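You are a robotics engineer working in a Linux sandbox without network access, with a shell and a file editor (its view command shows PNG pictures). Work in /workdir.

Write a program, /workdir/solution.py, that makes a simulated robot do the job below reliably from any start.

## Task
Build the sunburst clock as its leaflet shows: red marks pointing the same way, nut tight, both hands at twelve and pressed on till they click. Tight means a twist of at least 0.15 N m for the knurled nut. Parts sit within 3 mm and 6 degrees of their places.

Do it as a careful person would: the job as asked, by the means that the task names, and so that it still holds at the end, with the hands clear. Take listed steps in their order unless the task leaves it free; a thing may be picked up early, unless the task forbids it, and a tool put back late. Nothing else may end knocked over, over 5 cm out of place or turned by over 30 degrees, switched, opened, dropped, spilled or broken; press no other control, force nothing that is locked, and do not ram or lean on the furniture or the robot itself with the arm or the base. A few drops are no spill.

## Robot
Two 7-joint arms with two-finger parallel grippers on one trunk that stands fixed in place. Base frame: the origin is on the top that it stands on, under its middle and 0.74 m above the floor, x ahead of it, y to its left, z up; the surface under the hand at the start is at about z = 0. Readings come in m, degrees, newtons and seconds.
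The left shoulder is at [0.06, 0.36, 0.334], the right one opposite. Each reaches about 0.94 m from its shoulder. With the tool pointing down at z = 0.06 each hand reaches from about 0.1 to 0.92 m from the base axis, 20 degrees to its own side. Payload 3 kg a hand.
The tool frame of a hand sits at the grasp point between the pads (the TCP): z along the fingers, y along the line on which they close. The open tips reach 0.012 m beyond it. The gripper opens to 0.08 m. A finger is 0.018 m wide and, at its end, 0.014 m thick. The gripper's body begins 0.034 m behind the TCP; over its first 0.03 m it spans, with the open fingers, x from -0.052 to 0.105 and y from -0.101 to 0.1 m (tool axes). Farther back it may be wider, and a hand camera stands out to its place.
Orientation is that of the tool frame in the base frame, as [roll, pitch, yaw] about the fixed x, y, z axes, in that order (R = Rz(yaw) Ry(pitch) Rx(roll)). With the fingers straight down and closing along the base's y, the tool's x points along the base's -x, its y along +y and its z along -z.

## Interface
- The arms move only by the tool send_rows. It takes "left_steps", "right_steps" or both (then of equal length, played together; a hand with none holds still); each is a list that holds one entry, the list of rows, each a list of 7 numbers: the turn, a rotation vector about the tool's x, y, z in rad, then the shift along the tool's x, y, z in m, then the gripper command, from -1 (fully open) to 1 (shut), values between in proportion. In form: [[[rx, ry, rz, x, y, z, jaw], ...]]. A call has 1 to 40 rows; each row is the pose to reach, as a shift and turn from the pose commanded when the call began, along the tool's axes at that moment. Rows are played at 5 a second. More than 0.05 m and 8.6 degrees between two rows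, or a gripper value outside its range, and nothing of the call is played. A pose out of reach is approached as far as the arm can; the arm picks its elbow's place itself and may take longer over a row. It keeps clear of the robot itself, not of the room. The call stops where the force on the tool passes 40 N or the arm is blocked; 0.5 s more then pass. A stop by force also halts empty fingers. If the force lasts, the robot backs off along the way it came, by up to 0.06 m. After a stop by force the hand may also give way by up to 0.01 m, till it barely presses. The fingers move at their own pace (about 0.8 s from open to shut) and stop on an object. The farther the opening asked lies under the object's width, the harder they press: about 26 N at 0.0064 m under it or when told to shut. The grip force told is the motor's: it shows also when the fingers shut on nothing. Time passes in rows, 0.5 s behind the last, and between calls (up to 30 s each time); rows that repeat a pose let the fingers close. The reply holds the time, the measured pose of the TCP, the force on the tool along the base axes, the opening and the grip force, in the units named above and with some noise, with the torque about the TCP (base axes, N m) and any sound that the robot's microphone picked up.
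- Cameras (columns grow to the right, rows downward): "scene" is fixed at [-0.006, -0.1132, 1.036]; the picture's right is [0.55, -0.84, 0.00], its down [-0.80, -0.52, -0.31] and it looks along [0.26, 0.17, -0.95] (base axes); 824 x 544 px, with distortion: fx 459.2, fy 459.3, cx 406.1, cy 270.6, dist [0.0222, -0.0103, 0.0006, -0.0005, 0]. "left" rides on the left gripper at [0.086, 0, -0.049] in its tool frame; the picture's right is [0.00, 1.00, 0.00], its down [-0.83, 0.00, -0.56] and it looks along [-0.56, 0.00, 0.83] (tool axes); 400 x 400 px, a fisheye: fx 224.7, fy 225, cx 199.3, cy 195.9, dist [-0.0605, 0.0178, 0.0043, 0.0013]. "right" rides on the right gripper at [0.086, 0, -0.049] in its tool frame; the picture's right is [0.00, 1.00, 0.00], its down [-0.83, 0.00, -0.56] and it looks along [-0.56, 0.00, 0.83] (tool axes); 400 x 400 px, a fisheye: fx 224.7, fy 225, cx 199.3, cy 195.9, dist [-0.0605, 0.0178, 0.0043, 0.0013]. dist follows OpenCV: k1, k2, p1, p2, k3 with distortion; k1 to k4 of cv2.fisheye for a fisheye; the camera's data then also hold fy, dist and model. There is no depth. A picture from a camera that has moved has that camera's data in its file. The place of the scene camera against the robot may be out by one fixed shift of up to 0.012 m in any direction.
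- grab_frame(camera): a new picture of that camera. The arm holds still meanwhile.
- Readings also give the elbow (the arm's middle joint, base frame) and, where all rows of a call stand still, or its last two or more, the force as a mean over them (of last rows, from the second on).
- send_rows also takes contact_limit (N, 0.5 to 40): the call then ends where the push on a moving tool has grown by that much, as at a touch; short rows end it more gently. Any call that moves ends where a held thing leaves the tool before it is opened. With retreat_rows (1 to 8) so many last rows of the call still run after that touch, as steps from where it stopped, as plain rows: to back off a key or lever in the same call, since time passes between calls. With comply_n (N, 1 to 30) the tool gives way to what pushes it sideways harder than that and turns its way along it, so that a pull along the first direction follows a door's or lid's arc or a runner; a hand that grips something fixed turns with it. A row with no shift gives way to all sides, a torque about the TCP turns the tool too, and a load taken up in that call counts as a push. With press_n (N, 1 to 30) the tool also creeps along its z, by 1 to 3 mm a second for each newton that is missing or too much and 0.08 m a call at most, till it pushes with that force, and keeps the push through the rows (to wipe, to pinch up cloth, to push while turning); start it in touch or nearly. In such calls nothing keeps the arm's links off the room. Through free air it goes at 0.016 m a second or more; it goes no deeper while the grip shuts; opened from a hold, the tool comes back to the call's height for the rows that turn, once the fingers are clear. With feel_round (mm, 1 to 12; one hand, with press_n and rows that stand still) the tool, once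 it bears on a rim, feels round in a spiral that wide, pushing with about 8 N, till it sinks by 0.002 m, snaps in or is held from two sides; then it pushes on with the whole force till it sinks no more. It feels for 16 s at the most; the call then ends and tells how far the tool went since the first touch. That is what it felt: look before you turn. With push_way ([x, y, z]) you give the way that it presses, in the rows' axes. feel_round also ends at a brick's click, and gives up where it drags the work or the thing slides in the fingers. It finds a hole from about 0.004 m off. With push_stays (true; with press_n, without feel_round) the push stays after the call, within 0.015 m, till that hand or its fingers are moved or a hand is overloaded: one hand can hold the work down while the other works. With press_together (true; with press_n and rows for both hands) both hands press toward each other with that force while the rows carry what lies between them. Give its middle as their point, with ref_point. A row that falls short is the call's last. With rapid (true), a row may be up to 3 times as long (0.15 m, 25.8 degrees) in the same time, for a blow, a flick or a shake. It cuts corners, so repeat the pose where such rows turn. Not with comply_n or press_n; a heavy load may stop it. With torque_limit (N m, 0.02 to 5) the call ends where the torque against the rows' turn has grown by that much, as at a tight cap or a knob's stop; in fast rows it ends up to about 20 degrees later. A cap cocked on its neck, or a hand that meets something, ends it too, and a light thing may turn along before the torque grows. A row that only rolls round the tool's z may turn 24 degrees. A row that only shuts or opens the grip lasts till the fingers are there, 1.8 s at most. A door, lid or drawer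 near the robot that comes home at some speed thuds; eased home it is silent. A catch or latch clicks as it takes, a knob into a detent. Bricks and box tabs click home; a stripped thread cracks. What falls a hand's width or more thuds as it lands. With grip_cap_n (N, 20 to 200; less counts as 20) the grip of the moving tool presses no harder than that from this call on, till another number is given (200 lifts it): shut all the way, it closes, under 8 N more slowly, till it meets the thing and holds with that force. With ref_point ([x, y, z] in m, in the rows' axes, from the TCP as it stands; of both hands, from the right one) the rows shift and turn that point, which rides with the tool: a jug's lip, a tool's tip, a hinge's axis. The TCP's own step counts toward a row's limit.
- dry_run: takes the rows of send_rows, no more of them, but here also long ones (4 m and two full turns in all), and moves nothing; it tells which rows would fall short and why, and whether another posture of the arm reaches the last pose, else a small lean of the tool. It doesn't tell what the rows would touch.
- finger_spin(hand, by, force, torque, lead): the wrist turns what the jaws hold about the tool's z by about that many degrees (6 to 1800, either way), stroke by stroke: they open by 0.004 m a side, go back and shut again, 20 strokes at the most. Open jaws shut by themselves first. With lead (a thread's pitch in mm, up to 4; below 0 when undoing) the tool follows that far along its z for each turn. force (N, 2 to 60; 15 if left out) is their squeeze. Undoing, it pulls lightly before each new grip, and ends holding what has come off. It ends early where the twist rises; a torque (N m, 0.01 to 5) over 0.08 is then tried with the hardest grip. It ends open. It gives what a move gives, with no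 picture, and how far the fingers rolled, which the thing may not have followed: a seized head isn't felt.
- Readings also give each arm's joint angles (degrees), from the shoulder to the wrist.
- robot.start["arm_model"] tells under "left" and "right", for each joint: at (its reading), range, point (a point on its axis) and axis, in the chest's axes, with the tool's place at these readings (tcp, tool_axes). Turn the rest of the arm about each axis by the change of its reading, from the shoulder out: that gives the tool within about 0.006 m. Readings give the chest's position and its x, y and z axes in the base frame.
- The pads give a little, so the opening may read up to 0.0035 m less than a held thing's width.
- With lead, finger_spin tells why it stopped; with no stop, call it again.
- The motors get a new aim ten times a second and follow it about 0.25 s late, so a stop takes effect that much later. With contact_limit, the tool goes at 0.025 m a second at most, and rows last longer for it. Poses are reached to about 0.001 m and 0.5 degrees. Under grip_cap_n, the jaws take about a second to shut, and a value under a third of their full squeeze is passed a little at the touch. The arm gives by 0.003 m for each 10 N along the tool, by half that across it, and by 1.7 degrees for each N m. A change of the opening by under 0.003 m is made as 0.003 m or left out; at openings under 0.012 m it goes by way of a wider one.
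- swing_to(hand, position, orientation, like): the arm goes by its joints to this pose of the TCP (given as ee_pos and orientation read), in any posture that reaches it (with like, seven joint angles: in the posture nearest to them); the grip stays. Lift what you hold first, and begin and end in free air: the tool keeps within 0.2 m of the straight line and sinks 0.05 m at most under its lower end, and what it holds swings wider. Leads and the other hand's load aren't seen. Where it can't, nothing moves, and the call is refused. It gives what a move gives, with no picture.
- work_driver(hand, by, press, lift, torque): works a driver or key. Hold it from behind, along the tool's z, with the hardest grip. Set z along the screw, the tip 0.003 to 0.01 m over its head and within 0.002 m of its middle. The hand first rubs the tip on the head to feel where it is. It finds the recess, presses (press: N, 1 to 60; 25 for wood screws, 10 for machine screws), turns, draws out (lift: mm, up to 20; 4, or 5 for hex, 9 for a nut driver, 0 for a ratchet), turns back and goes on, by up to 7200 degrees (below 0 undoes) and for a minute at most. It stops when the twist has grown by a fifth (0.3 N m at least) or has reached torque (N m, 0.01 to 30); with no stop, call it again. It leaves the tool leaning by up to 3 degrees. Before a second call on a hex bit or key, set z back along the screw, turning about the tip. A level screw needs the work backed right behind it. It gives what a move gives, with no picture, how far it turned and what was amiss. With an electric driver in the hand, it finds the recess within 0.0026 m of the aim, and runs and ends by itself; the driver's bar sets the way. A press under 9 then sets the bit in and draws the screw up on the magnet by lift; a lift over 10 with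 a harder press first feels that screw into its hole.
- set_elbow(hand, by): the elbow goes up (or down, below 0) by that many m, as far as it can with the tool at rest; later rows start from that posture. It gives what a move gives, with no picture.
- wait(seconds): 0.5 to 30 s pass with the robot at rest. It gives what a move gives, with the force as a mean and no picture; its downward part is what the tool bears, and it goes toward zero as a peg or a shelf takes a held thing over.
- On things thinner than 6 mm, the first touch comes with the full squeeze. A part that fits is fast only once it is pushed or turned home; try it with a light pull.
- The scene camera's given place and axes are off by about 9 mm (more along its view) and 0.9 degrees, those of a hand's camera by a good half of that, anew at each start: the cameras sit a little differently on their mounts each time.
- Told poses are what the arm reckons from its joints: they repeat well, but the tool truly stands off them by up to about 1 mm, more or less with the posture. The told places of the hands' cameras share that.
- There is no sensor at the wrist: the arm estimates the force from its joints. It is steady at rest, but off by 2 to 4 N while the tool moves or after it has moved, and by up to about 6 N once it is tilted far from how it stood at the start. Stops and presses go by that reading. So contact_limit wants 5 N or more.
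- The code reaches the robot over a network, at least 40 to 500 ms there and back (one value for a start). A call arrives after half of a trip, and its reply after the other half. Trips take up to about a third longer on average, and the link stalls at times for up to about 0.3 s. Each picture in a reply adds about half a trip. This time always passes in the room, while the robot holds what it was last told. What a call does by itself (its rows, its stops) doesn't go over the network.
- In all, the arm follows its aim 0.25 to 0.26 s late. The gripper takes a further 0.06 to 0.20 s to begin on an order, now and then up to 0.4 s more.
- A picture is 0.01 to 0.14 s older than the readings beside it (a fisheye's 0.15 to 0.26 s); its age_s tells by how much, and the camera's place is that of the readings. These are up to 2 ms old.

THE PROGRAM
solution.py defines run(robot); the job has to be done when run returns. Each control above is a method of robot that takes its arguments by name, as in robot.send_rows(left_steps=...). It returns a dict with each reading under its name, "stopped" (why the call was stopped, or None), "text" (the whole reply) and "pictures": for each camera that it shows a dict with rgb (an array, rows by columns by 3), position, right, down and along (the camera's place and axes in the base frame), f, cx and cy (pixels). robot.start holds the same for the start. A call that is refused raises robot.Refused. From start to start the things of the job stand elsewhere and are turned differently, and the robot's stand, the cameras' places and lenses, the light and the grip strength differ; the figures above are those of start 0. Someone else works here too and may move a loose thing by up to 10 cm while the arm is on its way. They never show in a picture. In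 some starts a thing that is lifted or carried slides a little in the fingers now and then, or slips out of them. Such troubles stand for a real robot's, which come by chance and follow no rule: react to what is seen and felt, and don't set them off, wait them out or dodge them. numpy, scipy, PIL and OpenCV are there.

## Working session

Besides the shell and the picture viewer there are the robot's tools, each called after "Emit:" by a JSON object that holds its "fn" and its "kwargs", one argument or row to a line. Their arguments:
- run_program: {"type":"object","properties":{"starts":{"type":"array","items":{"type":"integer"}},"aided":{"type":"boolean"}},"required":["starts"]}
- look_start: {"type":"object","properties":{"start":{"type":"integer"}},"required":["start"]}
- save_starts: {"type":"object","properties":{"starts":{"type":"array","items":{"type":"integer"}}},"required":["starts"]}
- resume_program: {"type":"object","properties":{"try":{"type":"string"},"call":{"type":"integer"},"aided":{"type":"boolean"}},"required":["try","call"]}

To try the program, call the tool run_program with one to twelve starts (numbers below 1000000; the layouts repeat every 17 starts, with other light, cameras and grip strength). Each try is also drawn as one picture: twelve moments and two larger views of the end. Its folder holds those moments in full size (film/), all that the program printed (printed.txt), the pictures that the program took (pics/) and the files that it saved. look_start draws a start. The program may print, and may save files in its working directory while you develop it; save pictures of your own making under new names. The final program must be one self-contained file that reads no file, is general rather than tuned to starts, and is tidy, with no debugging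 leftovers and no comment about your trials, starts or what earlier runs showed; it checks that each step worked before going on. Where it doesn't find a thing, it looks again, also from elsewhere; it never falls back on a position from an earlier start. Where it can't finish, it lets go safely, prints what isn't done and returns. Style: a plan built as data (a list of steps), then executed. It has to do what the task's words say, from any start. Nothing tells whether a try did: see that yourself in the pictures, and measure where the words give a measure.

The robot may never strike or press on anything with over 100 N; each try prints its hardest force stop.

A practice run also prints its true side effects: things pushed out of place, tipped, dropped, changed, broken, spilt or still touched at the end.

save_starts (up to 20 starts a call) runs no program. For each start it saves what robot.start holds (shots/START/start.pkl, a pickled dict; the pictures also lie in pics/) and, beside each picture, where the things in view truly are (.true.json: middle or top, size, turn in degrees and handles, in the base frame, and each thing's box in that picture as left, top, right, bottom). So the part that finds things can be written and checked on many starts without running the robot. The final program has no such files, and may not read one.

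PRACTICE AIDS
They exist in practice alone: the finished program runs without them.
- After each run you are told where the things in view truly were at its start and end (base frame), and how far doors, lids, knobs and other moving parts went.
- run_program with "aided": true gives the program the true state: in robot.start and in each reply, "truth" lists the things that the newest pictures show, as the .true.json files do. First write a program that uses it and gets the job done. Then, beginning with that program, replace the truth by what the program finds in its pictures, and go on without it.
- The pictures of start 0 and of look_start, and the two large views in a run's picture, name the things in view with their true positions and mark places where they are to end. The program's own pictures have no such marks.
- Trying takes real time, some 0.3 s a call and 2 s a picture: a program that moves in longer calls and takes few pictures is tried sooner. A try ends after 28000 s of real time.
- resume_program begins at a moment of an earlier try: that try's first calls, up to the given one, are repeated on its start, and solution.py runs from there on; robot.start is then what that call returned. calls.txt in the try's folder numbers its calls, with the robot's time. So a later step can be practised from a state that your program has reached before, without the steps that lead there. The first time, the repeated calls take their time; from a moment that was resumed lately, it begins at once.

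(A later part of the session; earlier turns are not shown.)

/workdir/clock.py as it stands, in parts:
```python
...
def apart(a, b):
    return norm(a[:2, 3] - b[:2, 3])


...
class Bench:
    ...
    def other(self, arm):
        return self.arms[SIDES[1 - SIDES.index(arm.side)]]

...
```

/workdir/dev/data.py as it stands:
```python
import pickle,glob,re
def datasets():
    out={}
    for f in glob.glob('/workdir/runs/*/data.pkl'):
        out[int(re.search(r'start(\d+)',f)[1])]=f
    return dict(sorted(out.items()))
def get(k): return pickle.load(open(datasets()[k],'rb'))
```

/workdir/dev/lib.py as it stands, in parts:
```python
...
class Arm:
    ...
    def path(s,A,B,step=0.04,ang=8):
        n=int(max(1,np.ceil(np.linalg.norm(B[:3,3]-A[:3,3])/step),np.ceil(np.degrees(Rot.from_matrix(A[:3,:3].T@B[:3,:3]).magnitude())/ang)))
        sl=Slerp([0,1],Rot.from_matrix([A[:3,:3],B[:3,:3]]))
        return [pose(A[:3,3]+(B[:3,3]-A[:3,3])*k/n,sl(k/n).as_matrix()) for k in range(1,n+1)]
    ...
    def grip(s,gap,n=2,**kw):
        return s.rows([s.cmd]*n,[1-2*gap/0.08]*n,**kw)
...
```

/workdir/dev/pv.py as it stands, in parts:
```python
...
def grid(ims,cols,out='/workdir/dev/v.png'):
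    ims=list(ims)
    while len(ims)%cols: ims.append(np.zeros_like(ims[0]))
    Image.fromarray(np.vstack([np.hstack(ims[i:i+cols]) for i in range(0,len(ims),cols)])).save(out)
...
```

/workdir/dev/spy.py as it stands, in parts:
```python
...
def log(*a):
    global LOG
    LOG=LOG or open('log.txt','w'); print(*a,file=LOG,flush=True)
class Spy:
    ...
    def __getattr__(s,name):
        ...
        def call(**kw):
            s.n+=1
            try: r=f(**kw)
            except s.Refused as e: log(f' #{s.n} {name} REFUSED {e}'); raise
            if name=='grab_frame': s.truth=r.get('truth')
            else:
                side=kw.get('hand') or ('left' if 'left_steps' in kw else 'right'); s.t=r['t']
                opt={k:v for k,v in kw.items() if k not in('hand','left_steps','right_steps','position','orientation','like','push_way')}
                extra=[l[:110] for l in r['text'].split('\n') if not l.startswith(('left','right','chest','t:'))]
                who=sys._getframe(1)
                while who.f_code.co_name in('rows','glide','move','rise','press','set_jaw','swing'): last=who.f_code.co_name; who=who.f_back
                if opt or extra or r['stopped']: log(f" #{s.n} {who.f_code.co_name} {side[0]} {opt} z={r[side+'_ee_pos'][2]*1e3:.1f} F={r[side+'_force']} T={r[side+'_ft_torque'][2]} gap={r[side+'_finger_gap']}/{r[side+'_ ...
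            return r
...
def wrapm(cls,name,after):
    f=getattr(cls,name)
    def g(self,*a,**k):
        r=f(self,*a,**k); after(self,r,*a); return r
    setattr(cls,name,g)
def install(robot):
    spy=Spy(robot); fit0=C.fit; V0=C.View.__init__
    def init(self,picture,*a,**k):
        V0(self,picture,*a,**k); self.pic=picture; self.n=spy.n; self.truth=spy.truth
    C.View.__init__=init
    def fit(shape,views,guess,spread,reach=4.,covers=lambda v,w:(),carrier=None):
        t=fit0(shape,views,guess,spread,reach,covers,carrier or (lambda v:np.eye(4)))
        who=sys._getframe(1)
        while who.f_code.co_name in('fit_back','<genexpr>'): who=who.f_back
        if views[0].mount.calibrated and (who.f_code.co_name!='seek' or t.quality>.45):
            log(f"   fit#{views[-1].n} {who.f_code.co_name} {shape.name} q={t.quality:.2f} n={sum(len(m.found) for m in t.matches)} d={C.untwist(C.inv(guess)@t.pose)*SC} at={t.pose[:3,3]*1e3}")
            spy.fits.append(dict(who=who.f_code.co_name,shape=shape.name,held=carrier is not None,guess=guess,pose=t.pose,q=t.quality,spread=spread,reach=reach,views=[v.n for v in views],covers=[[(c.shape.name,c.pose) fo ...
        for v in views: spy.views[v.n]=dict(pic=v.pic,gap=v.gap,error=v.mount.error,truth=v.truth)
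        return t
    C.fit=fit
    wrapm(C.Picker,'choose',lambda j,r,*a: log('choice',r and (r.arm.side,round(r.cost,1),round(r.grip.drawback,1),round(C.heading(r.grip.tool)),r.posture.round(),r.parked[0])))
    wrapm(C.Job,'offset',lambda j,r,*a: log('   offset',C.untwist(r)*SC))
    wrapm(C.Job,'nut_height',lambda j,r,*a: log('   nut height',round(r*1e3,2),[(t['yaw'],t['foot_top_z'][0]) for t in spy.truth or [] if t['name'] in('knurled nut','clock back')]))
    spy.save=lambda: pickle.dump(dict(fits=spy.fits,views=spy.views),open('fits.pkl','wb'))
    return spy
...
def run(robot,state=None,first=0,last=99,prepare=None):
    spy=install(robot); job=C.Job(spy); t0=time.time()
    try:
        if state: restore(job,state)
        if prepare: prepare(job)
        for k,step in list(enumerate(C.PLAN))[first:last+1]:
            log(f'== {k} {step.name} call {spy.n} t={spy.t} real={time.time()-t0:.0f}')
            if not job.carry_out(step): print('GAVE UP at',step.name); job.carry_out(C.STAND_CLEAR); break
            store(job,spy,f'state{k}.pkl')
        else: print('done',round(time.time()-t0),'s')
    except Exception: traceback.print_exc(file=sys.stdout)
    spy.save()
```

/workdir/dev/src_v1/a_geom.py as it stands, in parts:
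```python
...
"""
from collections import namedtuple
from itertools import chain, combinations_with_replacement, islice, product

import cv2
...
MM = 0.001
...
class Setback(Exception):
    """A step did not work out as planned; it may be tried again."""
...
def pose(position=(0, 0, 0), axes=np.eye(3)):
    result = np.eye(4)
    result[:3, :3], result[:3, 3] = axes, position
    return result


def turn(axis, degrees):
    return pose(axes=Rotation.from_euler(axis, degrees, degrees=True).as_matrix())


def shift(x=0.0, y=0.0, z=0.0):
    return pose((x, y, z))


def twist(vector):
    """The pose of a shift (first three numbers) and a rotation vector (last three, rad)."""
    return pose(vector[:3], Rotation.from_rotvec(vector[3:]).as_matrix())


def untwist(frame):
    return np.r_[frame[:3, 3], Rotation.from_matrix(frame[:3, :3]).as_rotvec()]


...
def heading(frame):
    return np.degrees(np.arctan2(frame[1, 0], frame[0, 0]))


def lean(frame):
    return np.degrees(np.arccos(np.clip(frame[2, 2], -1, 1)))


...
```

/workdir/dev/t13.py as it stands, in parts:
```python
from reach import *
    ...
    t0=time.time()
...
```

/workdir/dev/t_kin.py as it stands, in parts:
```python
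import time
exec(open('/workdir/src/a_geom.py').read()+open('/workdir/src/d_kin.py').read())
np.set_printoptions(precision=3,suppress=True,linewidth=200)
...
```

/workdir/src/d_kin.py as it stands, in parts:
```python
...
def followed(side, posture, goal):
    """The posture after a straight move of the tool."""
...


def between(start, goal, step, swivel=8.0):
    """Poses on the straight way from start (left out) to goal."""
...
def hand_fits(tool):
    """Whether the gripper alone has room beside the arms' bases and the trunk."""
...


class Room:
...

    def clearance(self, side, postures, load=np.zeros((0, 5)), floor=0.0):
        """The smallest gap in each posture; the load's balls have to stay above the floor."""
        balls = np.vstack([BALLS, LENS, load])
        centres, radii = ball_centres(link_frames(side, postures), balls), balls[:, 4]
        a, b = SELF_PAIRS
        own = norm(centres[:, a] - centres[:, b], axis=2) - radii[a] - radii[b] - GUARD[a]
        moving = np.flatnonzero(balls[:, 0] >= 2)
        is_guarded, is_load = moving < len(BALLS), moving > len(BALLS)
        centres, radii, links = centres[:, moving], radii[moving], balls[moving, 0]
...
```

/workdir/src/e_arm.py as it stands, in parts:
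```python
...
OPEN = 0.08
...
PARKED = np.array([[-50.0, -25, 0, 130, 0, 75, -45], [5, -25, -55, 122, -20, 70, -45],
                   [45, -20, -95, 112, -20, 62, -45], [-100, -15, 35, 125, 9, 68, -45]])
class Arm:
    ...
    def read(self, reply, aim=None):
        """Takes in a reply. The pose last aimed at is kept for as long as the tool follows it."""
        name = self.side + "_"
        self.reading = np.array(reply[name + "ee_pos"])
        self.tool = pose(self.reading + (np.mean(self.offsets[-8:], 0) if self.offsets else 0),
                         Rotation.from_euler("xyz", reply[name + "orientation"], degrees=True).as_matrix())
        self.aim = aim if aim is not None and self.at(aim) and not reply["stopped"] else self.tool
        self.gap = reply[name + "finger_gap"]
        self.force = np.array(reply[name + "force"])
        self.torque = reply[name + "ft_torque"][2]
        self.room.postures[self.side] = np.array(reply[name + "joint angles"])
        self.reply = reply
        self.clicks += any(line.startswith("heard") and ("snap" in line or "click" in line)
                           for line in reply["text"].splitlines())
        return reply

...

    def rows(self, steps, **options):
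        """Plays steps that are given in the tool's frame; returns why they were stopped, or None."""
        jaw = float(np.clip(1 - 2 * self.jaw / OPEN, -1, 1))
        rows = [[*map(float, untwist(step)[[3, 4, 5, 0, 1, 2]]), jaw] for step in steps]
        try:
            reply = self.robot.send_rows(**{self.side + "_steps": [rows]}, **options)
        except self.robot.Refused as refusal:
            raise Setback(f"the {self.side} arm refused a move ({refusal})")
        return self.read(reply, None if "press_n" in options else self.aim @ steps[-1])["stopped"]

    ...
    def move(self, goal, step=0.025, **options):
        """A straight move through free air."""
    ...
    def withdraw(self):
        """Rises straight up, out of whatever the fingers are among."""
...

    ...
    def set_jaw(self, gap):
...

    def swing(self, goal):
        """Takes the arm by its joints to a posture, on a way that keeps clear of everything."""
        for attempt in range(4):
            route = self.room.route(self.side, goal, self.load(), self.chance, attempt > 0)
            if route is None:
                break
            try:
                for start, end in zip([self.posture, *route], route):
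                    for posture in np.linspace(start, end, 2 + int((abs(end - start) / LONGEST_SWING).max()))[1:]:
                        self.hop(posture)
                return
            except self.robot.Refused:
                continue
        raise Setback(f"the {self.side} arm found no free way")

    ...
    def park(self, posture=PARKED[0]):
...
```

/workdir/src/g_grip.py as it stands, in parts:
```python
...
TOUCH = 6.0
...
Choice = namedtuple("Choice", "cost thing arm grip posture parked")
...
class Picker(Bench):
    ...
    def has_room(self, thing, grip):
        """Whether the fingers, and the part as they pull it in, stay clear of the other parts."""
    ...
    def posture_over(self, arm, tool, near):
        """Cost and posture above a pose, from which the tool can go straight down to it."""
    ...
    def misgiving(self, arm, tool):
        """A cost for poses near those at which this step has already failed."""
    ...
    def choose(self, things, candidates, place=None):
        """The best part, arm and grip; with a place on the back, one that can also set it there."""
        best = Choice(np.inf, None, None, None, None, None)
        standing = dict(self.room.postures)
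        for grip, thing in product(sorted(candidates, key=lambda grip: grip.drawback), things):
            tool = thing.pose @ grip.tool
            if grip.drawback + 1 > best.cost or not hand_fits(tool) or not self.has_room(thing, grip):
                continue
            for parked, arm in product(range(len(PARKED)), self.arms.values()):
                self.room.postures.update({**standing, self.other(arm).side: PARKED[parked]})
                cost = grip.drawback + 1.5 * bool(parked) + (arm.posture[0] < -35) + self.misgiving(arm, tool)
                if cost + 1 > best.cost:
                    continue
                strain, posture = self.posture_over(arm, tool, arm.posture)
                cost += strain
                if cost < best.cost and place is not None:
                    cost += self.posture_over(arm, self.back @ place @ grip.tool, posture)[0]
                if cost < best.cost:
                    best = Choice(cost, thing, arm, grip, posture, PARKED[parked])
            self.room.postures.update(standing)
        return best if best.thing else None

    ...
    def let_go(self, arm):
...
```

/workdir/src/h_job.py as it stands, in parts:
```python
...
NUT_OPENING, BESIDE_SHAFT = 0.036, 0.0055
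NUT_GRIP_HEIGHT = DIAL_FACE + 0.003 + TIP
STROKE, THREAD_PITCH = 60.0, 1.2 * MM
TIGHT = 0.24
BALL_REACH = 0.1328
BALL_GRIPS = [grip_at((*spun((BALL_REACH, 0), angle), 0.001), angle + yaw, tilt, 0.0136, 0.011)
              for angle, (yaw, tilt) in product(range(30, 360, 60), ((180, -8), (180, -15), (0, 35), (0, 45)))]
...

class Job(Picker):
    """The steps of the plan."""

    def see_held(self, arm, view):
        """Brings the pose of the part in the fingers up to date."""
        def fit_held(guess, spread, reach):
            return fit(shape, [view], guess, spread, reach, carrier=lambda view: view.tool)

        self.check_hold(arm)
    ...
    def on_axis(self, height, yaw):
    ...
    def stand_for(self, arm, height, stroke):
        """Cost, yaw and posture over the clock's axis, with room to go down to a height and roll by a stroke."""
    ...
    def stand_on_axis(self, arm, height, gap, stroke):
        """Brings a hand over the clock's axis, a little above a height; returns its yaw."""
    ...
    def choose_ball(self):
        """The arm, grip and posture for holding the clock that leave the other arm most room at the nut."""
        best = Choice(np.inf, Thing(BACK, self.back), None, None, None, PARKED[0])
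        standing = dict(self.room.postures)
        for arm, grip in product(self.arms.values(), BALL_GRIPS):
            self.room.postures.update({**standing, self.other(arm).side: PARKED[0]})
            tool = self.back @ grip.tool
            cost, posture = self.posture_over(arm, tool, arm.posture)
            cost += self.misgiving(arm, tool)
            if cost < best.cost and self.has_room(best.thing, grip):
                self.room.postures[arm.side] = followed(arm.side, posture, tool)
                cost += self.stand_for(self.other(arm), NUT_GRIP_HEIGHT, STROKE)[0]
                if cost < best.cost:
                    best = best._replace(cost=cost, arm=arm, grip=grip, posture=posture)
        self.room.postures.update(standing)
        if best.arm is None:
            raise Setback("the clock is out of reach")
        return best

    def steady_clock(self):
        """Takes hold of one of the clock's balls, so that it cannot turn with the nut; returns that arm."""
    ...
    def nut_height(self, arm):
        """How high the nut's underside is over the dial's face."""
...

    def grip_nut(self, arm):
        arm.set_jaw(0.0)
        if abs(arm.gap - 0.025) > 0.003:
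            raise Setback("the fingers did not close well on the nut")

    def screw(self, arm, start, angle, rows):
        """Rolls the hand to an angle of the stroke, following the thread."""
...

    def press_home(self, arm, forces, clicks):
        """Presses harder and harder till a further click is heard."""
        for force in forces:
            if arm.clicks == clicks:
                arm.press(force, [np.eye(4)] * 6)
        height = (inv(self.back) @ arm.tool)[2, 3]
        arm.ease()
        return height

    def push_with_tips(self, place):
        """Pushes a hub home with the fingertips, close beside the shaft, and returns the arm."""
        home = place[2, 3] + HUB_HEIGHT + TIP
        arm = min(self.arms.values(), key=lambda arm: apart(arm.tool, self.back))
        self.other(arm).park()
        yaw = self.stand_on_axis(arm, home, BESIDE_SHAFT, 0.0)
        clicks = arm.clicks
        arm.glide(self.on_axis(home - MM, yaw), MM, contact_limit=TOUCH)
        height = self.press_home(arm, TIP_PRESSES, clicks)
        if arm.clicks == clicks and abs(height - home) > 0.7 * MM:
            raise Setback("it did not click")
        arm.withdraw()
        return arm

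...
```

```bash
cd /workdir; python - <<'E'
k='src/e_arm.py'
s=open(k).read()
old=s[s.index("    def rows(self"):s.index("        try:\n            reply = self.robot.send_rows")]
s=s.replace(old,'''    def rows(self, steps, gaps=None, **options):
        """Plays steps that are given in the tool's frame; returns why they were stopped, or None."""
        rows = [[*map(float, untwist(step)[[3, 4, 5, 0, 1, 2]]), float(np.clip(1 - 2 * gap / OPEN, -1, 1))]
                for step, gap in zip(steps, gaps or [self.jaw] * len(steps))]
''')
s=s.replace('''        for attempt in range(4):
            route =''','''        if self.jaw == 0 and self.held is None:
            raise Setback(f"the {self.side} hand has not let go")
        for attempt in range(4):
            route =''')
s=s.replace('''        self.torque = reply[name + "ft_torque"][2]
''','')
open(k,'w').write(s)

k='src/h_job.py'
s=open(k).read()
s=s.replace("TIGHT = 0.24\n","# Twists in N m: enough if the fingers slip at it, and where the turning ends if they do not.\nTIGHT, FIRM = 0.16, 0.26\nNEARLY_SEATED = 1.5 * MM\n")
old=s[s.index("    def grip_nut("):s.index("    def press_home(")]
new='''    def screw(self, arm, start, angle):
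        """Rolls the hand to an angle of the stroke, and holds it there for the force to be read."""
        goal = along_thread(start, angle)
        stopped = arm.rows([inv(arm.aim) @ stop for stop in between(arm.aim, goal, 0.01, 22.0) + [goal] * 3])
        if stopped:
            raise Setback(f"the hand was stopped at the nut ({stopped})")

    def run_down(self, arm, start, strokes):
        """Turns the loose nut by up to four strokes."""
        stroke = [inv(arm.aim) @ along_thread(start, STROKE * third / 3) for third in (0, 1, 2, 3, 3, 3, 2, 1, 0, 0)]
        if arm.rows(stroke * strokes, ([0.0] * 5 + [NUT_OPENING] * 5) * strokes, torque_limit=0.45):
            arm.set_jaw(NUT_OPENING)
            self.screw(arm, start, 0)

    def wring(self, arm, start):
        """One stroke in small steps, till the twist is firm; returns the greatest twist."""
        holder = self.other(arm)

        def twist_at(angle):
            self.screw(arm, start, angle)
            return np.cross(arm.reply[holder.side + "_mean force"], holder.tool[:3, 3] - self.back[:3, 3])[2]

        idle, angle, greatest = twist_at(0), 0, 0.0
        arm.set_jaw(0.0)
        if abs(arm.gap - 0.025) > 0.003 or arm.reply[holder.side + "_finger_gap"] < 0.009:
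            raise Setback("the fingers did not close well on the nut and the clock")
        while angle < STROKE and greatest < FIRM:
            angle = min(angle + (15 if greatest < 0.06 else 5), STROKE)
            greatest = max(greatest, twist_at(angle) - idle)
        arm.set_jaw(NUT_OPENING)
        self.screw(arm, start, 0)
        return greatest

    def tighten(self, step):
        """One hand holds the clock; the other runs the nut down its thread and turns it tight."""
        holder = self.steady_clock()
        arm = self.other(holder)
        start = self.on_axis(NUT_GRIP_HEIGHT, self.stand_on_axis(arm, NUT_GRIP_HEIGHT, NUT_OPENING, STROKE))
        arm.move(start, 0.002, contact_limit=TOUCH + 1)
        twists = [0.0, 0.0]
        for _ in range(30):
            height = self.nut_height(arm)
            if height > NEARLY_SEATED:
                self.run_down(arm, start, min(1 + int((height - NEARLY_SEATED) / THREAD_PITCH * 360 / STROKE), 4))
            elif twists[-1] >= FIRM or sorted(twists)[-2] >= TIGHT:
                arm.withdraw()
                return self.let_go(holder)
            else:
                twists.append(self.wring(arm, start))
        raise Setback("the nut does not get tight")

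'''
s=s.replace(old,new)
s=s.replace('''class Job(Picker):''','''def along_thread(tool, angle):
    return tool @ turn("z", angle) @ shift(z=THREAD_PITCH * angle / 360)


class Job(Picker):''')
s=s.replace('''        arm = min(self.arms.values(), key=lambda arm: apart(arm.tool, self.back))
        self.other(arm).park()
''','''
        def cost(arm):
            with self.room.supposing(self.other(arm).side, PARKED[0]):
                return self.stand_for(arm, home, 0.0)[0] + (arm.posture[0] < -35)

        arm = min(self.arms.values(), key=cost)
        self.other(arm).park()
''')
old=s[s.index("        standing = dict(self.room.postures)\n        for arm, grip in"):s.index("        if best.arm is None:")]
s=s.replace(old,'''        for arm, grip in product(self.arms.values(), BALL_GRIPS):
            tool = self.back @ grip.tool
            with self.room.supposing(self.other(arm).side, PARKED[0]):
                cost, posture = self.posture_over(arm, tool, arm.posture)
            cost += self.misgiving(arm, tool)
            if cost + 1 < best.cost and self.has_room(best.thing, grip):
                with self.room.supposing(arm.side, followed(arm.side, posture, tool)):
                    cost += self.stand_for(self.other(arm), NUT_GRIP_HEIGHT, STROKE)[0]
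                if cost < best.cost:
                    best = best._replace(cost=cost, arm=arm, grip=grip, posture=posture)
''')
open(k,'w').write(s)

k='src/g_grip.py'
s=open(k).read()
old=s[s.index("        standing = dict(self.room.postures)\n        for grip, thing"):s.index("        return best if best.thing else None")]
s=s.replace(old,'''        for grip, thing in product(sorted(candidates, key=lambda grip: grip.drawback), things):
            tool = thing.pose @ grip.tool
            if grip.drawback + 1 > best.cost or not hand_fits(tool) or not self.has_room(thing, grip):
                continue
            for parked, arm in product(range(len(PARKED)), self.arms.values()):
                cost = grip.drawback + 1.5 * bool(parked) + (arm.posture[0] < -35) + self.misgiving(arm, tool)
                if cost + 1 > best.cost:
                    continue
                with self.room.supposing(self.other(arm).side, PARKED[parked]):
                    strain, posture = self.posture_over(arm, tool, arm.posture)
                    cost += strain
                    if cost < best.cost and place is not None:
                        cost += self.posture_over(arm, self.back @ place @ grip.tool, posture)[0]
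                if cost < best.cost:
                    best = Choice(cost, thing, arm, grip, posture, PARKED[parked])
''')
open(k,'w').write(s)

k='src/d_kin.py'
s=open(k).read()
s=s.replace('''    def clearance(self''','''    @contextmanager
    def supposing(self, side, posture):
        """For planning: takes one arm to stand in this posture."""
        actual, self.postures[side] = self.postures[side], posture
        yield
        self.postures[side] = actual

    def clearance(self''')
open(k,'w').write(s)
k='src/a_geom.py'
s=open(k).read()
s=s.replace("from collections import namedtuple\n","from collections import namedtuple\nfrom contextlib import contextmanager\n")
open(k,'w').write(s)

k='dev/spy.py'
s=open(k).read()
s=s.replace("in('rows','glide','move','rise','press','set_jaw','swing')","in('rows','glide','move','rise','press','set_jaw','swing','hop')")
s=s.replace("if not l.startswith(('left','right','chest','t:'))]","if not l.startswith(('left','right','chest','t:','stops so far'))]")
s=s.replace("round(r.cost,1),round(r.grip.drawback,1),round(C.heading(r.grip.tool)),r.posture.round(),r.parked[0])))","f'cost {r.cost:.1f} drawback {r.grip.drawback:.1f} yaw {C.heading(r.grip.tool):.0f} tilt {180-C.lean(r.grip.tool):.0f} x {r.grip.tool[0,3]*1e3:.0f} open {r.grip.opening*1e3:.0f} parked {r.parked[0]}',r.posture.round(),r.thing.pose[:3,3]*1e3)))\n    wrapm(C.Job,'wring',lambda j,r,*a: log('   wring',round(r,3)))\n    wrapm(C.Job,'choose_ball',lambda j,r,*a: log('ball',r.arm.side,round(r.cost,1),round(180-C.lean(r.grip.tool)),r.posture.round()))")
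s=s.replace("    spy.save()\n","    log(f'== end call {spy.n} t={spy.t} real={time.time()-t0:.0f}'); spy.save()\n")
open(k,'w').write(s)
E
bash dev/build.sh; cat > solution.py <<'E'
import sys; sys.path[:0]=['/workdir','/workdir/dev']
import spy
def run(robot): spy.run(robot)
E
cd dev; python t13.py 1 3 10 12
```

```text
1 right 2.4 ball dir -98 tilt 8 [ 33.  15.  19. 151.  -4.   8. -27.] spin 1.5 -75 [ 21.  -1.  18. 164.   1.  18. -37.] 1 1 3.1
3 right 3.1 ball dir -67 tilt 8 [ -2.  15.  48. 158. -22.  10. -47.] spin 1.9 -30 [ 27.  -6.  33. 169.  12.  17.  19.] 1 3 4.3
10 right 2.2 ball dir -97 tilt 8 [ 27.  13.  21. 154.   0.   7. -37.] spin 1.3 -60 [ 22.   3.  18. 157.  -3.  20. -17.] 1 1 3.7
12 right 3.8 ball dir -87 tilt 45 [-15.   7.  -7. 160.  55.  52.  15.] spin 1.5 -60 [60. 38.  7. 99. -6. 43.  9.] 1 3 4.2
```

Emit:
{"fn": "run_program", "kwargs": {
  "starts": [4,5],
  "aided": true
}}

```text
start 4: the program ran to its end; ended at 754 s after 489 calls; force stops 0; side effects: none; picture: runs/023_start4/film.png
truly, at the start (base frame, m): clock back middle [0.301, -0.004, 0.028], turned 174.0 degrees; long brown ray middle [0.239, 0.26, 0.014], turned 79.0 degrees; long brown ray middle [0.331, 0.246, 0.014], turned 81.0 degrees; long brown ray middle [0.423, 0.232, 0.014], turned 83.0 degrees; short teal ray middle [0.282, 0.239, 0.014], turned 79.0 degrees; short teal ray middle [0.375, 0.225, 0.014], turned 81.0 degrees; short teal ray middle [0.468, 0.211, 0.014], turned 83.0 degrees; clock dial middle [0.382, -0.277, 0.007], turned -78.0 degrees; knurled nut middle [0.09, -0.115, 0.005], turned 69.0 degrees; short hour hand middle [0.033, -0.252, 0.005], turned 112.0 degrees; long minute hand middle [0.271, -0.383, 0.005], turned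 -70.0 degrees; clock leaflet middle [0.568, -0.084, 0.133], turned -90.0 degrees; ray rest middle [0.35, 0.234, 0.005], turned -99.0 degrees; medium tree tier middle [0.345, 0.535, 0.031], turned -108.0 degrees; star middle [0.19, 0.4, 0.035], turned -90.0 degrees; yellow peg light middle [0.209, 0.447, 0.025], turned -150.0 degrees
truly, at the end (base frame, m): clock back middle [0.301, -0.005, 0.028], turned 174.0 degrees; long brown ray middle [0.387, 0.043, 0.022], turned 24.0 degrees; long brown ray middle [0.226, 0.06, 0.022], turned 144.0 degrees; long brown ray middle [0.293, -0.088, 0.022], turned -96.0 degrees; short teal ray middle [0.229, -0.028, 0.022], turned -156.0 degrees; short teal ray middle [0.31, 0.084, 0.022], turned 84.0 degrees; short teal ray middle [0.367, -0.042, 0.022], turned -36.0 degrees; clock dial middle [0.301, 0.005, 0.032], turned 174.0 degrees; knurled nut middle [0.302, 0.005, 0.033], turned -72.0 degrees; short hour hand middle [0.033, -0.252, 0.005], turned 112.0 degrees; long minute hand middle [0.271, -0.383, 0.005], turned -70.0 degrees; tree leaflet middle [0.574, 0.68, 0.133], turned -90.0 degrees; tree base middle [0.235, 0.7, 0.026], turned -90.0 degrees; medium tree tier middle [0.345, 0.535, 0.031], turned -108.0 degrees; yellow peg light middle [0.209, 0.555, 0.025], turned 90.0 degrees
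hour hand at twelve: the right arm found no free way
hour hand at twelve: the left arm found no free way
hour hand at twelve: the right arm found no free way
hour hand at twelve: the left arm found no free way
hour hand at twelve: the right arm found no free way
hour hand at twelve: the left arm found no free way
hour hand at twelve: the right arm found no free way
hour hand at twelve: the left arm found no free way
GAVE UP at hour hand at twelve

start 5: the program ran to its end; ended at 346 s after 215 calls; force stops 0; side effects: none; picture: runs/023_start5/film.png
truly, at the start (base frame, m): clock back middle [0.304, 0.062, 0.028], turned -107.0 degrees; long brown ray middle [0.205, 0.352, 0.014], turned 80.0 degrees; long brown ray middle [0.298, 0.339, 0.014], turned 82.0 degrees; long brown ray middle [0.39, 0.326, 0.014], turned 84.0 degrees; short teal ray middle [0.249, 0.332, 0.014], turned 80.0 degrees; short teal ray middle [0.342, 0.319, 0.014], turned 82.0 degrees; short teal ray middle [0.435, 0.306, 0.014], turned 84.0 degrees; clock dial middle [0.444, -0.258, 0.007], turned -133.0 degrees; knurled nut middle [0.312, -0.175, 0.005], turned -1.0 degrees; short hour hand middle [0.307, -0.236, 0.005], turned 68.0 degrees; long minute hand middle [0.235, -0.258, 0.005], turned -110.0 degrees; clock leaflet middle [0.66, 0.082, 0.133], turned -91.0 degrees; medium tree tier middle [0.445, 0.635, 0.031], turned -108.0 degrees; ray rest middle [0.317, 0.328, 0.005], turned -98.0 degrees; star middle [0.29, 0.5, 0.035], turned -90.0 degrees; yellow peg light middle [0.309, 0.547, 0.025], turned -150.0 degrees
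truly, at the end (base frame, m): clock back middle [0.304, 0.062, 0.028], turned -107.0 degrees; long brown ray middle [0.166, 0.397, 0.009], turned 99.0 degrees; long brown ray middle [0.226, 0.001, 0.022], turned -137.0 degrees; long brown ray middle [0.384, 0.038, 0.022], turned -17.0 degrees; short teal ray middle [0.249, 0.332, 0.014], turned 80.0 degrees; short teal ray middle [0.342, 0.319, 0.014], turned 82.0 degrees; short teal ray middle [0.435, 0.306, 0.014], turned 84.0 degrees; clock dial middle [0.444, -0.258, 0.007], turned -133.0 degrees; knurled nut middle [0.312, -0.175, 0.005], turned -1.0 degrees; short hour hand middle [0.307, -0.236, 0.005], turned 68.0 degrees; long minute hand middle [0.235, -0.258, 0.005], turned -110.0 degrees; yellow peg light middle [0.309, 0.655, 0.025], turned 90.0 degrees; red peg light middle [0.271, 0.655, 0.025], turned 90.0 degrees; yellow peg light middle [0.309, 0.619, 0.025], turned 130.0 degrees; red peg light middle [0.271, 0.619, 0.025], turned 130.0 degrees; yellow peg light middle [0.309, 0.583, 0.025], turned 170.0 degrees
long brown ray at 8: the right arm found no free way
long brown ray at 8: the left arm found no free way
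long brown ray at 8: the right arm found no free way
long brown ray at 8: the fingers did not close well on the long brown ray
long brown ray at 8: the long brown ray is out of reach
long brown ray at 8: the long brown ray is out of reach
long brown ray at 8: the long brown ray is out of reach
long brown ray at 8: the long brown ray is out of reach
GAVE UP at long brown ray at 8
```

```bash
cd /workdir; grep "==" runs/023_start4/log.txt; sed -n '/== 9/,$p' runs/023_start4/log.txt | grep -v "fit#" | cut -c1-200; echo; sed -n '/== 3/,$p' runs/023_start5/log.txt | cut -c1-200 | head -60
```

```text
== 0 parts found call 0 t=0 real=0
== 1 long brown ray at 12 call 52 t=65.1 real=118
== 2 long brown ray at 4 call 80 t=130.1 real=160
== 3 long brown ray at 8 call 114 t=175.9 real=197
== 4 short teal ray at 2 call 141 t=207.7 real=226
== 5 short teal ray at 6 call 167 t=239.8 real=251
== 6 short teal ray at 10 call 193 t=271.2 real=278
== 7 dial on, red marks the same way call 221 t=304.9 real=309
== 8 nut on its thread call 247 t=344.7 real=355
== 9 nut tight call 284 t=401.4 real=415
== 10 hour hand at twelve call 382 t=614.5 real=1083
== end call 489 t=753.7 real=1160
== 9 nut tight call 284 t=401.4 real=415
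ball right 3.2 45 [  9.  13.  16. 151.  73.  44.  24.]
 #292 steady_clock r {'contact_limit': 8.0} z=44.6 F=[1.8, 2.5, -4.6] T=0.26 gap=0.0248/0.0 
 #293 close_on r {'contact_limit': 7.0} z=18.7 F=[1.0, 2.5, -3.1] T=0.23 gap=0.0248/0.0 
 #300 stand_on_axis l {'contact_limit': 8.0} z=61.3 F=[-1.5, -1.2, 0.3] T=0.1 gap=0.037/0.0 
 #301 tighten l {'contact_limit': 7.0} z=45.9 F=[-0.4, -0.9, 1.1] T=0.06 gap=0.037/0.0 
   nut height 7.99 [(175.0, 0.0), (-39.0, 0.036)]
 #304 run_down l {'torque_limit': 0.45} z=45.8 F=[-1.0, -1.2, -0.6] T=-0.11 gap=0.0363/0.0 
   nut height 7.07 [(174.0, 0.0), (79.0, 0.036)]
 #307 run_down l {'torque_limit': 0.45} z=46.3 F=[-0.4, -1.0, 0.2] T=-0.15 gap=0.0359/0.0 
   nut height 6.21 [(175.0, 0.0), (-165.0, 0.035)]
 #310 run_down l {'torque_limit': 0.45} z=45.8 F=[-0.6, -0.8, -0.5] T=-0.24 gap=0.0363/0.1 
   nut height 5.49 [(175.0, 0.0), (-45.0, 0.034)]
 #313 run_down l {'torque_limit': 0.45} z=45.8 F=[-0.8, -1.5, -0.1] T=-0.02 gap=0.0363/0.1 
   nut height 4.57 [(175.0, 0.0), (73.0, 0.033)]
 #316 run_down l {'torque_limit': 0.45} z=46.2 F=[-0.4, -0.8, 0.0] T=-0.18 gap=0.0363/0.1 
   nut height 3.71 [(175.0, 0.0), (-168.0, 0.032)]
 #319 run_down l {'torque_limit': 0.45} z=45.7 F=[-0.5, -0.9, 0.4] T=-0.02 gap=0.0363/0.0 
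   nut height 3.09 [(175.0, 0.0), (-48.0, 0.031)]
 #322 run_down l {'torque_limit': 0.45} z=45.7 F=[-1.4, -0.8, 0.3] T=-0.13 gap=0.0359/0.0 
   nut height 2.11 [(175.0, 0.0), (72.0, 0.031)]
 #325 run_down l {'torque_limit': 0.45} z=45.4 F=[-0.9, -2.4, 0.5] T=0.0 gap=0.0359/0.1 
   nut height 1.23 [(175.0, 0.0), (-168.0, 0.03)]
   wring 0.029
   nut height 1.05 [(175.0, 0.0), (132.0, 0.03)]
   wring 0.023
   nut height 0.81 [(175.0, 0.0), (73.0, 0.029)]
   wring 0.028
   nut height 0.71 [(175.0, 0.0), (13.0, 0.029)]
   wring 0.111
   nut height 0.51 [(175.0, 0.0), (-46.0, 0.029)]
   wring 0.299
   nut height 0.48 [(174.0, 0.0), (-72.0, 0.029)]
== 10 hour hand at twelve call 382 t=614.5 real=1083
choice None
choice ('right', 'cost 14.8 drawback 11.7 yaw 50 tilt 50 x 23 open 80 parked -50.0', array([ 49.,   2.,  42., 172.,  17.,  56.,   4.]), array([  46.32, -248.64,    0.54]))
 #389 swing_to REFUSED it found no way there; nothing moved
 #391 swing_to REFUSED it found no way there; nothing moved
 #393 swing_to REFUSED it found no way there; nothing moved
 #395 swing_to REFUSED it found no way there; nothing moved
choice None
choice ('left', 'cost 17.9 drawback 11.7 yaw 50 tilt 50 x 23 open 80 parked -50.0', array([ 98.,  30.,  -3., 121., 150.,  23.,  21.]), array([  46.32, -248.64,    0.54]))
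 #402 swing_to REFUSED it found no way there; nothing moved
 #404 swing_to REFUSED it found no way there; nothing moved
 #406 swing_to REFUSED it found no way there; nothing moved
 #408 swing_to REFUSED it found no way there; nothing moved
choice None
choice ('right', 'cost 23.9 drawback 11.7 yaw 50 tilt 50 x 23 open 80 parked -50.0', array([ 49.,   2.,  42., 172.,  17.,  56.,   4.]), array([  46.32, -248.64,    0.54]))
 #415 swing_to REFUSED it found no way there; nothing moved
 #417 swing_to REFUSED it found no way there; nothing moved
 #419 swing_to REFUSED it found no way there; nothing moved
 #421 swing_to REFUSED it found no way there; nothing moved
choice None
choice ('left', 'cost 25.9 drawback 11.7 yaw 50 tilt 50 x 23 open 80 parked -50.0', array([ 98.,  30.,  -3., 121., 150.,  23.,  21.]), array([  46.32, -248.64,    0.54]))
 #428 swing_to REFUSED it found no way there; nothing moved
 #430 swing_to REFUSED it found no way there; nothing moved
 #432 swing_to REFUSED it found no way there; nothing moved
 #434 swing_to REFUSED it found no way there; nothing moved
choice None
choice ('right', 'cost 31.9 drawback 11.7 yaw 50 tilt 50 x 23 open 80 parked -50.0', array([ 49.,   2.,  42., 172.,  17.,  56.,   4.]), array([  46.32, -248.64,    0.54]))
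 #441 swing_to REFUSED it found no way there; nothing moved
 #443 swing_to REFUSED it found no way there; nothing moved
 #445 swing_to REFUSED it found no way there; nothing moved
 #447 swing_to REFUSED it found no way there; nothing moved
choice None
choice ('left', 'cost 33.9 drawback 11.7 yaw 50 tilt 50 x 23 open 80 parked -50.0', array([ 98.,  30.,  -3., 121., 150.,  23.,  21.]), array([  46.32, -248.64,    0.54]))
 #454 swing_to REFUSED it found no way there; nothing moved
 #456 swing_to REFUSED it found no way there; nothing moved
 #458 swing_to REFUSED it found no way there; nothing moved
 #459 swing_to REFUSED it found no way there; nothing moved
choice None
choice ('right', 'cost 39.9 drawback 11.7 yaw 50 tilt 50 x 23 open 80 parked -50.0', array([ 49.,   2.,  42., 172.,  17.,  56.,   4.]), array([  46.32, -248.64,    0.54]))
 #466 swing_to REFUSED it found no way there; nothing moved
 #468 swing_to REFUSED it found no way there; nothing moved
 #470 swing_to REFUSED it found no way there; nothing moved
 #472 swing_to REFUSED it found no way there; nothing moved
choice None
choice ('left', 'cost 41.9 drawback 11.7 yaw 50 tilt 50 x 23 open 80 parked -50.0', array([ 98.,  30.,  -3., 121., 150.,  23.,  21.]), array([  46.32, -248.64,    0.54]))
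 #479 swing_to REFUSED it found no way there; nothing moved
 #481 swing_to REFUSED it found no way there; nothing moved
 #483 swing_to REFUSED it found no way there; nothing moved
 #485 swing_to REFUSED it found no way there; nothing moved
== end call 489 t=753.7 real=1160

== 3 long brown ray at 8 call 110 t=168.2 real=194
choice None
choice ('right', 'cost 17.1 drawback 12.8 yaw 22 tilt 38 x -53 open 33 parked -50.0', array([  45.,   45.,   26.,  116.,  -41.,  -10., -180.]), array([204.05, 346.72,  10.51]))
 #116 swing_to REFUSED it found no way there; nothing moved
 #118 swing_to REFUSED it found no way there; nothing moved
 #120 swing_to REFUSED it found no way there; nothing moved
 #122 swing_to REFUSED it found no way there; nothing moved
choice None
choice ('left', 'cost 18.7 drawback 13.3 yaw 22 tilt 50 x -41 open 35 parked -50.0', array([-25., -47., 104., 172.,  36.,  62., -54.]), array([204.05, 346.72,  10.51]))
 #129 swing_to REFUSED it found no way there; nothing moved
 #131 swing_to REFUSED it found no way there; nothing moved
 #133 swing_to REFUSED it found no way there; nothing moved
 #135 swing_to REFUSED it found no way there; nothing moved
choice None
choice ('right', 'cost 22.0 drawback 13.3 yaw 22 tilt 50 x -41 open 35 parked -50.0', array([ 65.,  39.,  15., 104., 124.,  14.,  32.]), array([204.05, 346.72,  10.51]))
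 #141 swing_to REFUSED it found no way there; nothing moved
 #143 swing_to REFUSED it found no way there; nothing moved
 #145 swing_to REFUSED it found no way there; nothing moved
 #147 swing_to REFUSED it found no way there; nothing moved
choice None
choice ('left', 'cost 23.5 drawback 13.5 yaw 22 tilt 45 x -53 open 33 parked -50.0', array([-18., -57., 104., 172.,  49.,  68., -62.]), array([204.05, 346.72,  10.51]))
   fit#156 recognise long brown ray q=0.77 n=90 d=[-0.83  0.21  0.1   0.01  0.02 -0.09] at=[203.69 345.94  10.6 ]
   fit#156 recognise long brown ray q=0.78 n=90 d=[0.63 0.5  0.11 0.01 0.02 0.63] at=[203.68 345.93  10.62]
   fit#156 recognise long brown ray q=0.39 n=90 d=[-0.24  0.06  0.04 -0.01 -0.03  2.21] at=[205.64 357.45  10.54]
   fit#156 confirm short teal ray q=0.84 n=51 d=[-0.6  -0.39 -0.34 -0.01  0.03 -0.02] at=[250.63 339.21  10.23]
 #157 approach l {'contact_limit': 8.0} z=43.6 F=[-0.2, -0.5, 0.5] T=0.13 gap=0.0314/0.0 
   fit#159 approach long brown ray q=0.78 n=90 d=[ 0.25 -0.52  0.04 -0.01  0.09  0.12] at=[204.25 346.09  10.66]
 #160 close_on l {'contact_limit': 7.0} z=27.1 F=[1.5, -1.9, -0.2] T=0.25 gap=0.0314/0.0 
choice None
choice ('right', 'cost 28.4 drawback 12.8 yaw 22 tilt 38 x -53 open 33 parked -50.0', array([  45.,   45.,   26.,  117.,  -41.,  -10., -180.]), array([204.25, 346.09,  10.66]))
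   fit#173 recognise long brown ray q=0.00 n=90 d=[0. 0. 0. 0. 0. 0.] at=[204.25 346.09  10.66]
   fit#173 recognise long brown ray q=0.16 n=90 d=[-0.77 -3.2   0.09  0.    0.01 -2.11] at=[176.97 348.79  10.75]
   fit#183 seek long brown ray q=0.73 n=180 d=[-0.1  -0.53  0.24 -0.11 -0.06  1.97] at=[166.78 392.04   0.24]
   fit#183 seek long brown ray q=0.48 n=180 d=[ 2.88 -0.94  0.26  0.08 -0.05  1.47] at=[163.65 403.11   0.26]
   fit#183 seek long brown ray q=0.72 n=180 d=[ 0.7  -2.07 -0.85  0.13  0.09 -0.84] at=[168.19 391.08   9.15]
choice None
choice None
   fit#191 seek long brown ray q=0.52 n=90 d=[ 0.36 -0.88  0.34 -0.   -0.01 -0.19] at=[165.6  390.53   0.34]
   fit#191 seek long brown ray q=0.82 n=90 d=[ 0.82 -1.55  0.07 -0.   -0.01 -0.11] at=[166.19 391.09  10.07]
choice None
choice None
   fit#201 seek long brown ray q=0.52 n=90 d=[-0.88 -0.58  0.4   0.   -0.01 -0.3 ] at=[164.9 390.3   0.4]
   fit#201 seek long brown ray q=0.80 n=90 d=[-0.1  -1.15 -0.11 -0.01  0.01 -0.19] at=[165.34 391.16   9.89]
choice None
choice None
   fit#211 seek long brown ray q=0.51 n=90 d=[ 1.05 -0.7   0.35 -0.   -0.01 -0.29] at=[165.88 390.3    0.35]
   fit#211 seek long brown ray q=0.82 n=90 d=[-0.36 -1.02  0.02 -0.01 -0.01 -0.18] at=[166.4  390.95  10.02]
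choice None
choice None
== end call 215 t=346.1 real=308
```

View /workdir/runs/023_start5/film.png

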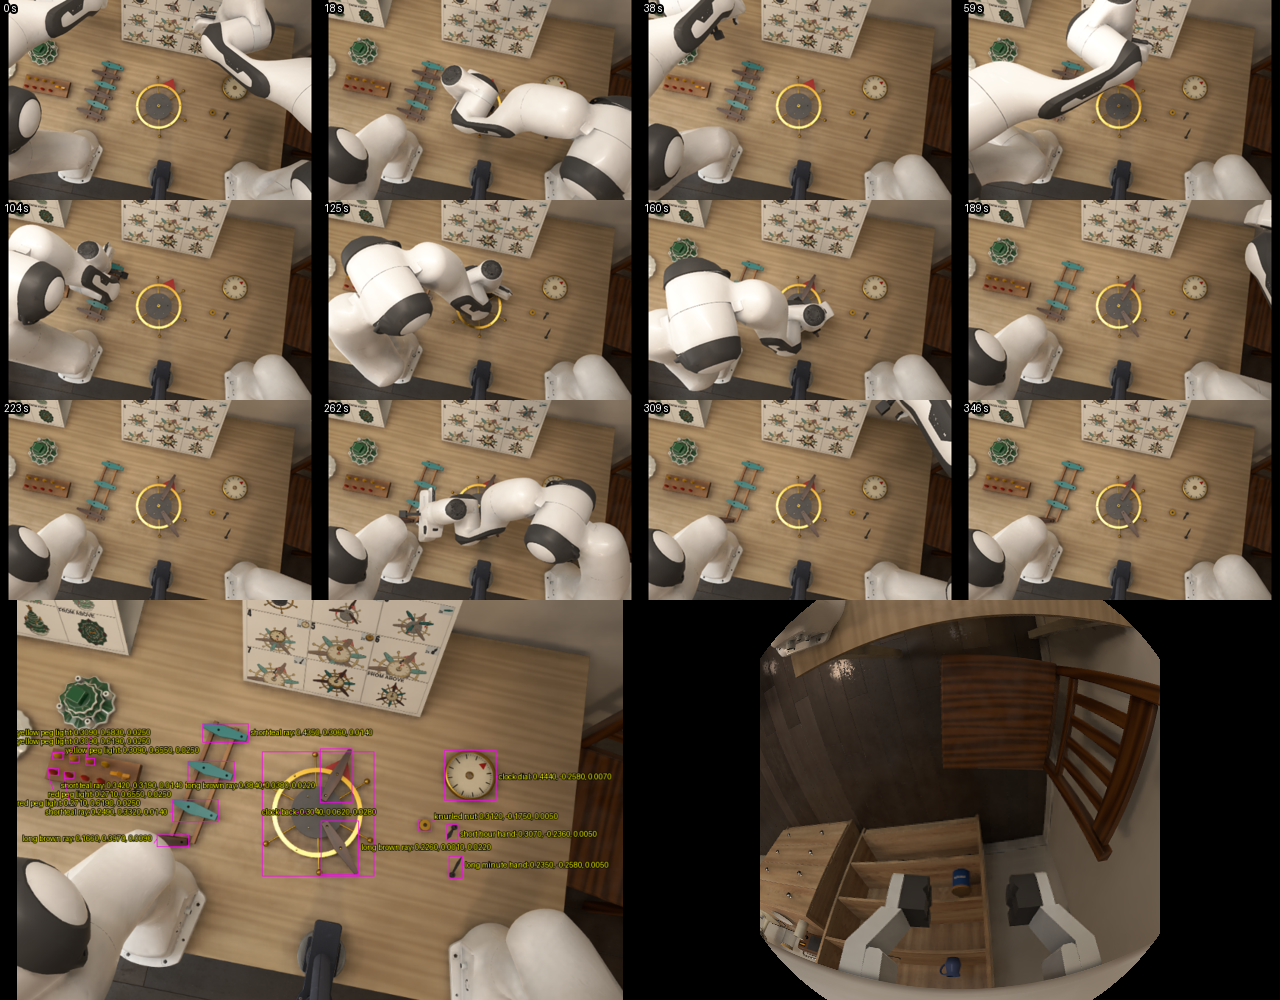

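```bash
cd /workdir; sed -n 108,170p runs/023_start5/calls.txt | tr '\n' ';'; ls runs/023_start5/pics | grep png | tail -12; ls runs/023_start5/film
```

```text
108 168.2 s send_rows;109 168.3 s grab_frame;110 171.3 s swing_to;111 174.1 s swing_to;112 175.7 s send_rows;113 178.8 s swing_to;114 180.6 s swing_to;115 182.0 s swing_to;116 183.4 s swing_to;117 184.6 s swing_to;118 187.0 s swing_to;119 188.6 s swing_to;120 190.7 s swing_to;121 191.9 s send_rows;122 194.4 s swing_to;123 196.1 s swing_to;124 197.3 s swing_to;125 198.7 s swing_to;126 200.0 s swing_to;127 203.6 s swing_to;128 206.4 s swing_to;129 207.6 s send_rows;130 209.9 s swing_to;131 212.0 s swing_to;132 214.5 s swing_to;133 215.9 s swing_to;134 218.2 s swing_to;135 220.8 s swing_to;136 222.7 s swing_to;137 224.7 s swing_to;138 226.6 s send_rows;139 228.4 s swing_to;140 230.1 s swing_to;141 231.8 s swing_to;142 232.6 s send_rows;143 232.7 s grab_frame;144 235.4 s send_rows;145 236.2 s send_rows;146 236.3 s grab_frame;147 238.6 s send_rows;148 240.0 s send_rows;149 240.8 s send_rows;150 242.2 s send_rows;151 243.8 s send_rows;152 246.4 s swing_to;153 248.3 s swing_to;154 250.9 s swing_to;155 252.1 s send_rows;156 255.7 s swing_to;157 257.9 s swing_to;158 260.6 s swing_to;159 262.2 s send_rows;160 262.3 s grab_frame;161 265.1 s swing_to;162 267.5 s swing_to;163 269.8 s swing_to;164 272.7 s swing_to;165 273.5 s send_rows;166 273.6 s grab_frame;167 275.2 s swing_to;168 276.9 s swing_to;169 277.6 s send_rows;170 277.8 s grab_frame;110_left.png
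119_left.png
123_left.png
130_left.png
181_left.png
185_left.png
201_right.png
207_left.png
212_left.png
221_right.png
232_right.png
243_right.png
00_0s.png
01_18s.png
02_38s.png
03_59s.png
04_104s.png
05_125s.png
06_160s.png
07_189s.png
08_223s.png
09_262s.png
10_309s.png
11_346s.png
```

```bash
cd /workdir/dev; python - <<'E'
from pv import *
ims=[cv2.resize(np.array(Image.open(f'/workdir/runs/023_start5/pics/{n}.png').convert('RGB')),None,fx=1.5,fy=1.5) for n in('207_left','212_left','221_right')]
grid(ims,3)
E
```

```text
(no output)
```

View /workdir/dev/v.png

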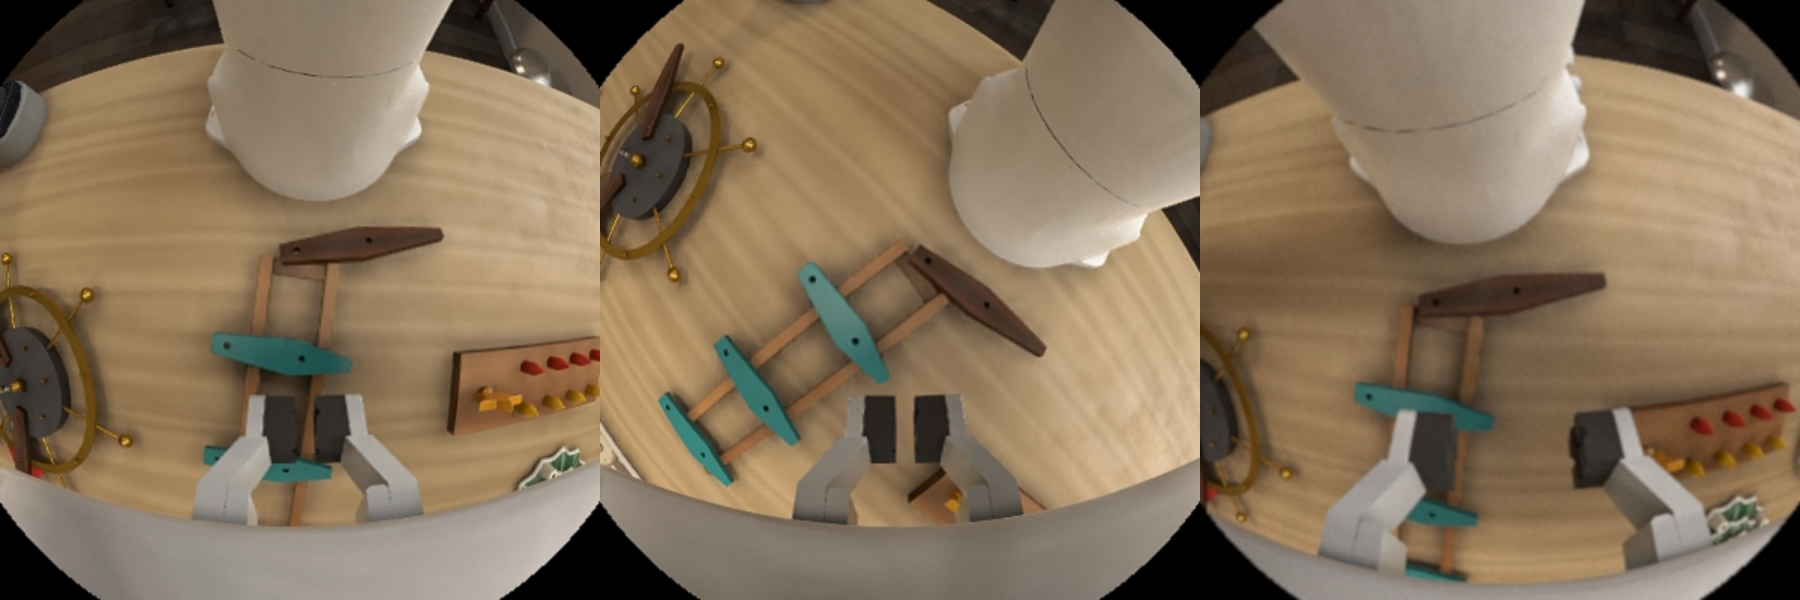

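```bash
cd /workdir/dev; python - <<'E'
from pv import *
ims=[cv2.resize(np.array(Image.open(f'/workdir/runs/023_start5/pics/{n}.png').convert('RGB')),None,fx=2,fy=2) for n in('181_left','185_left')]
grid(ims,2)
E
```

```text
(no output)
```

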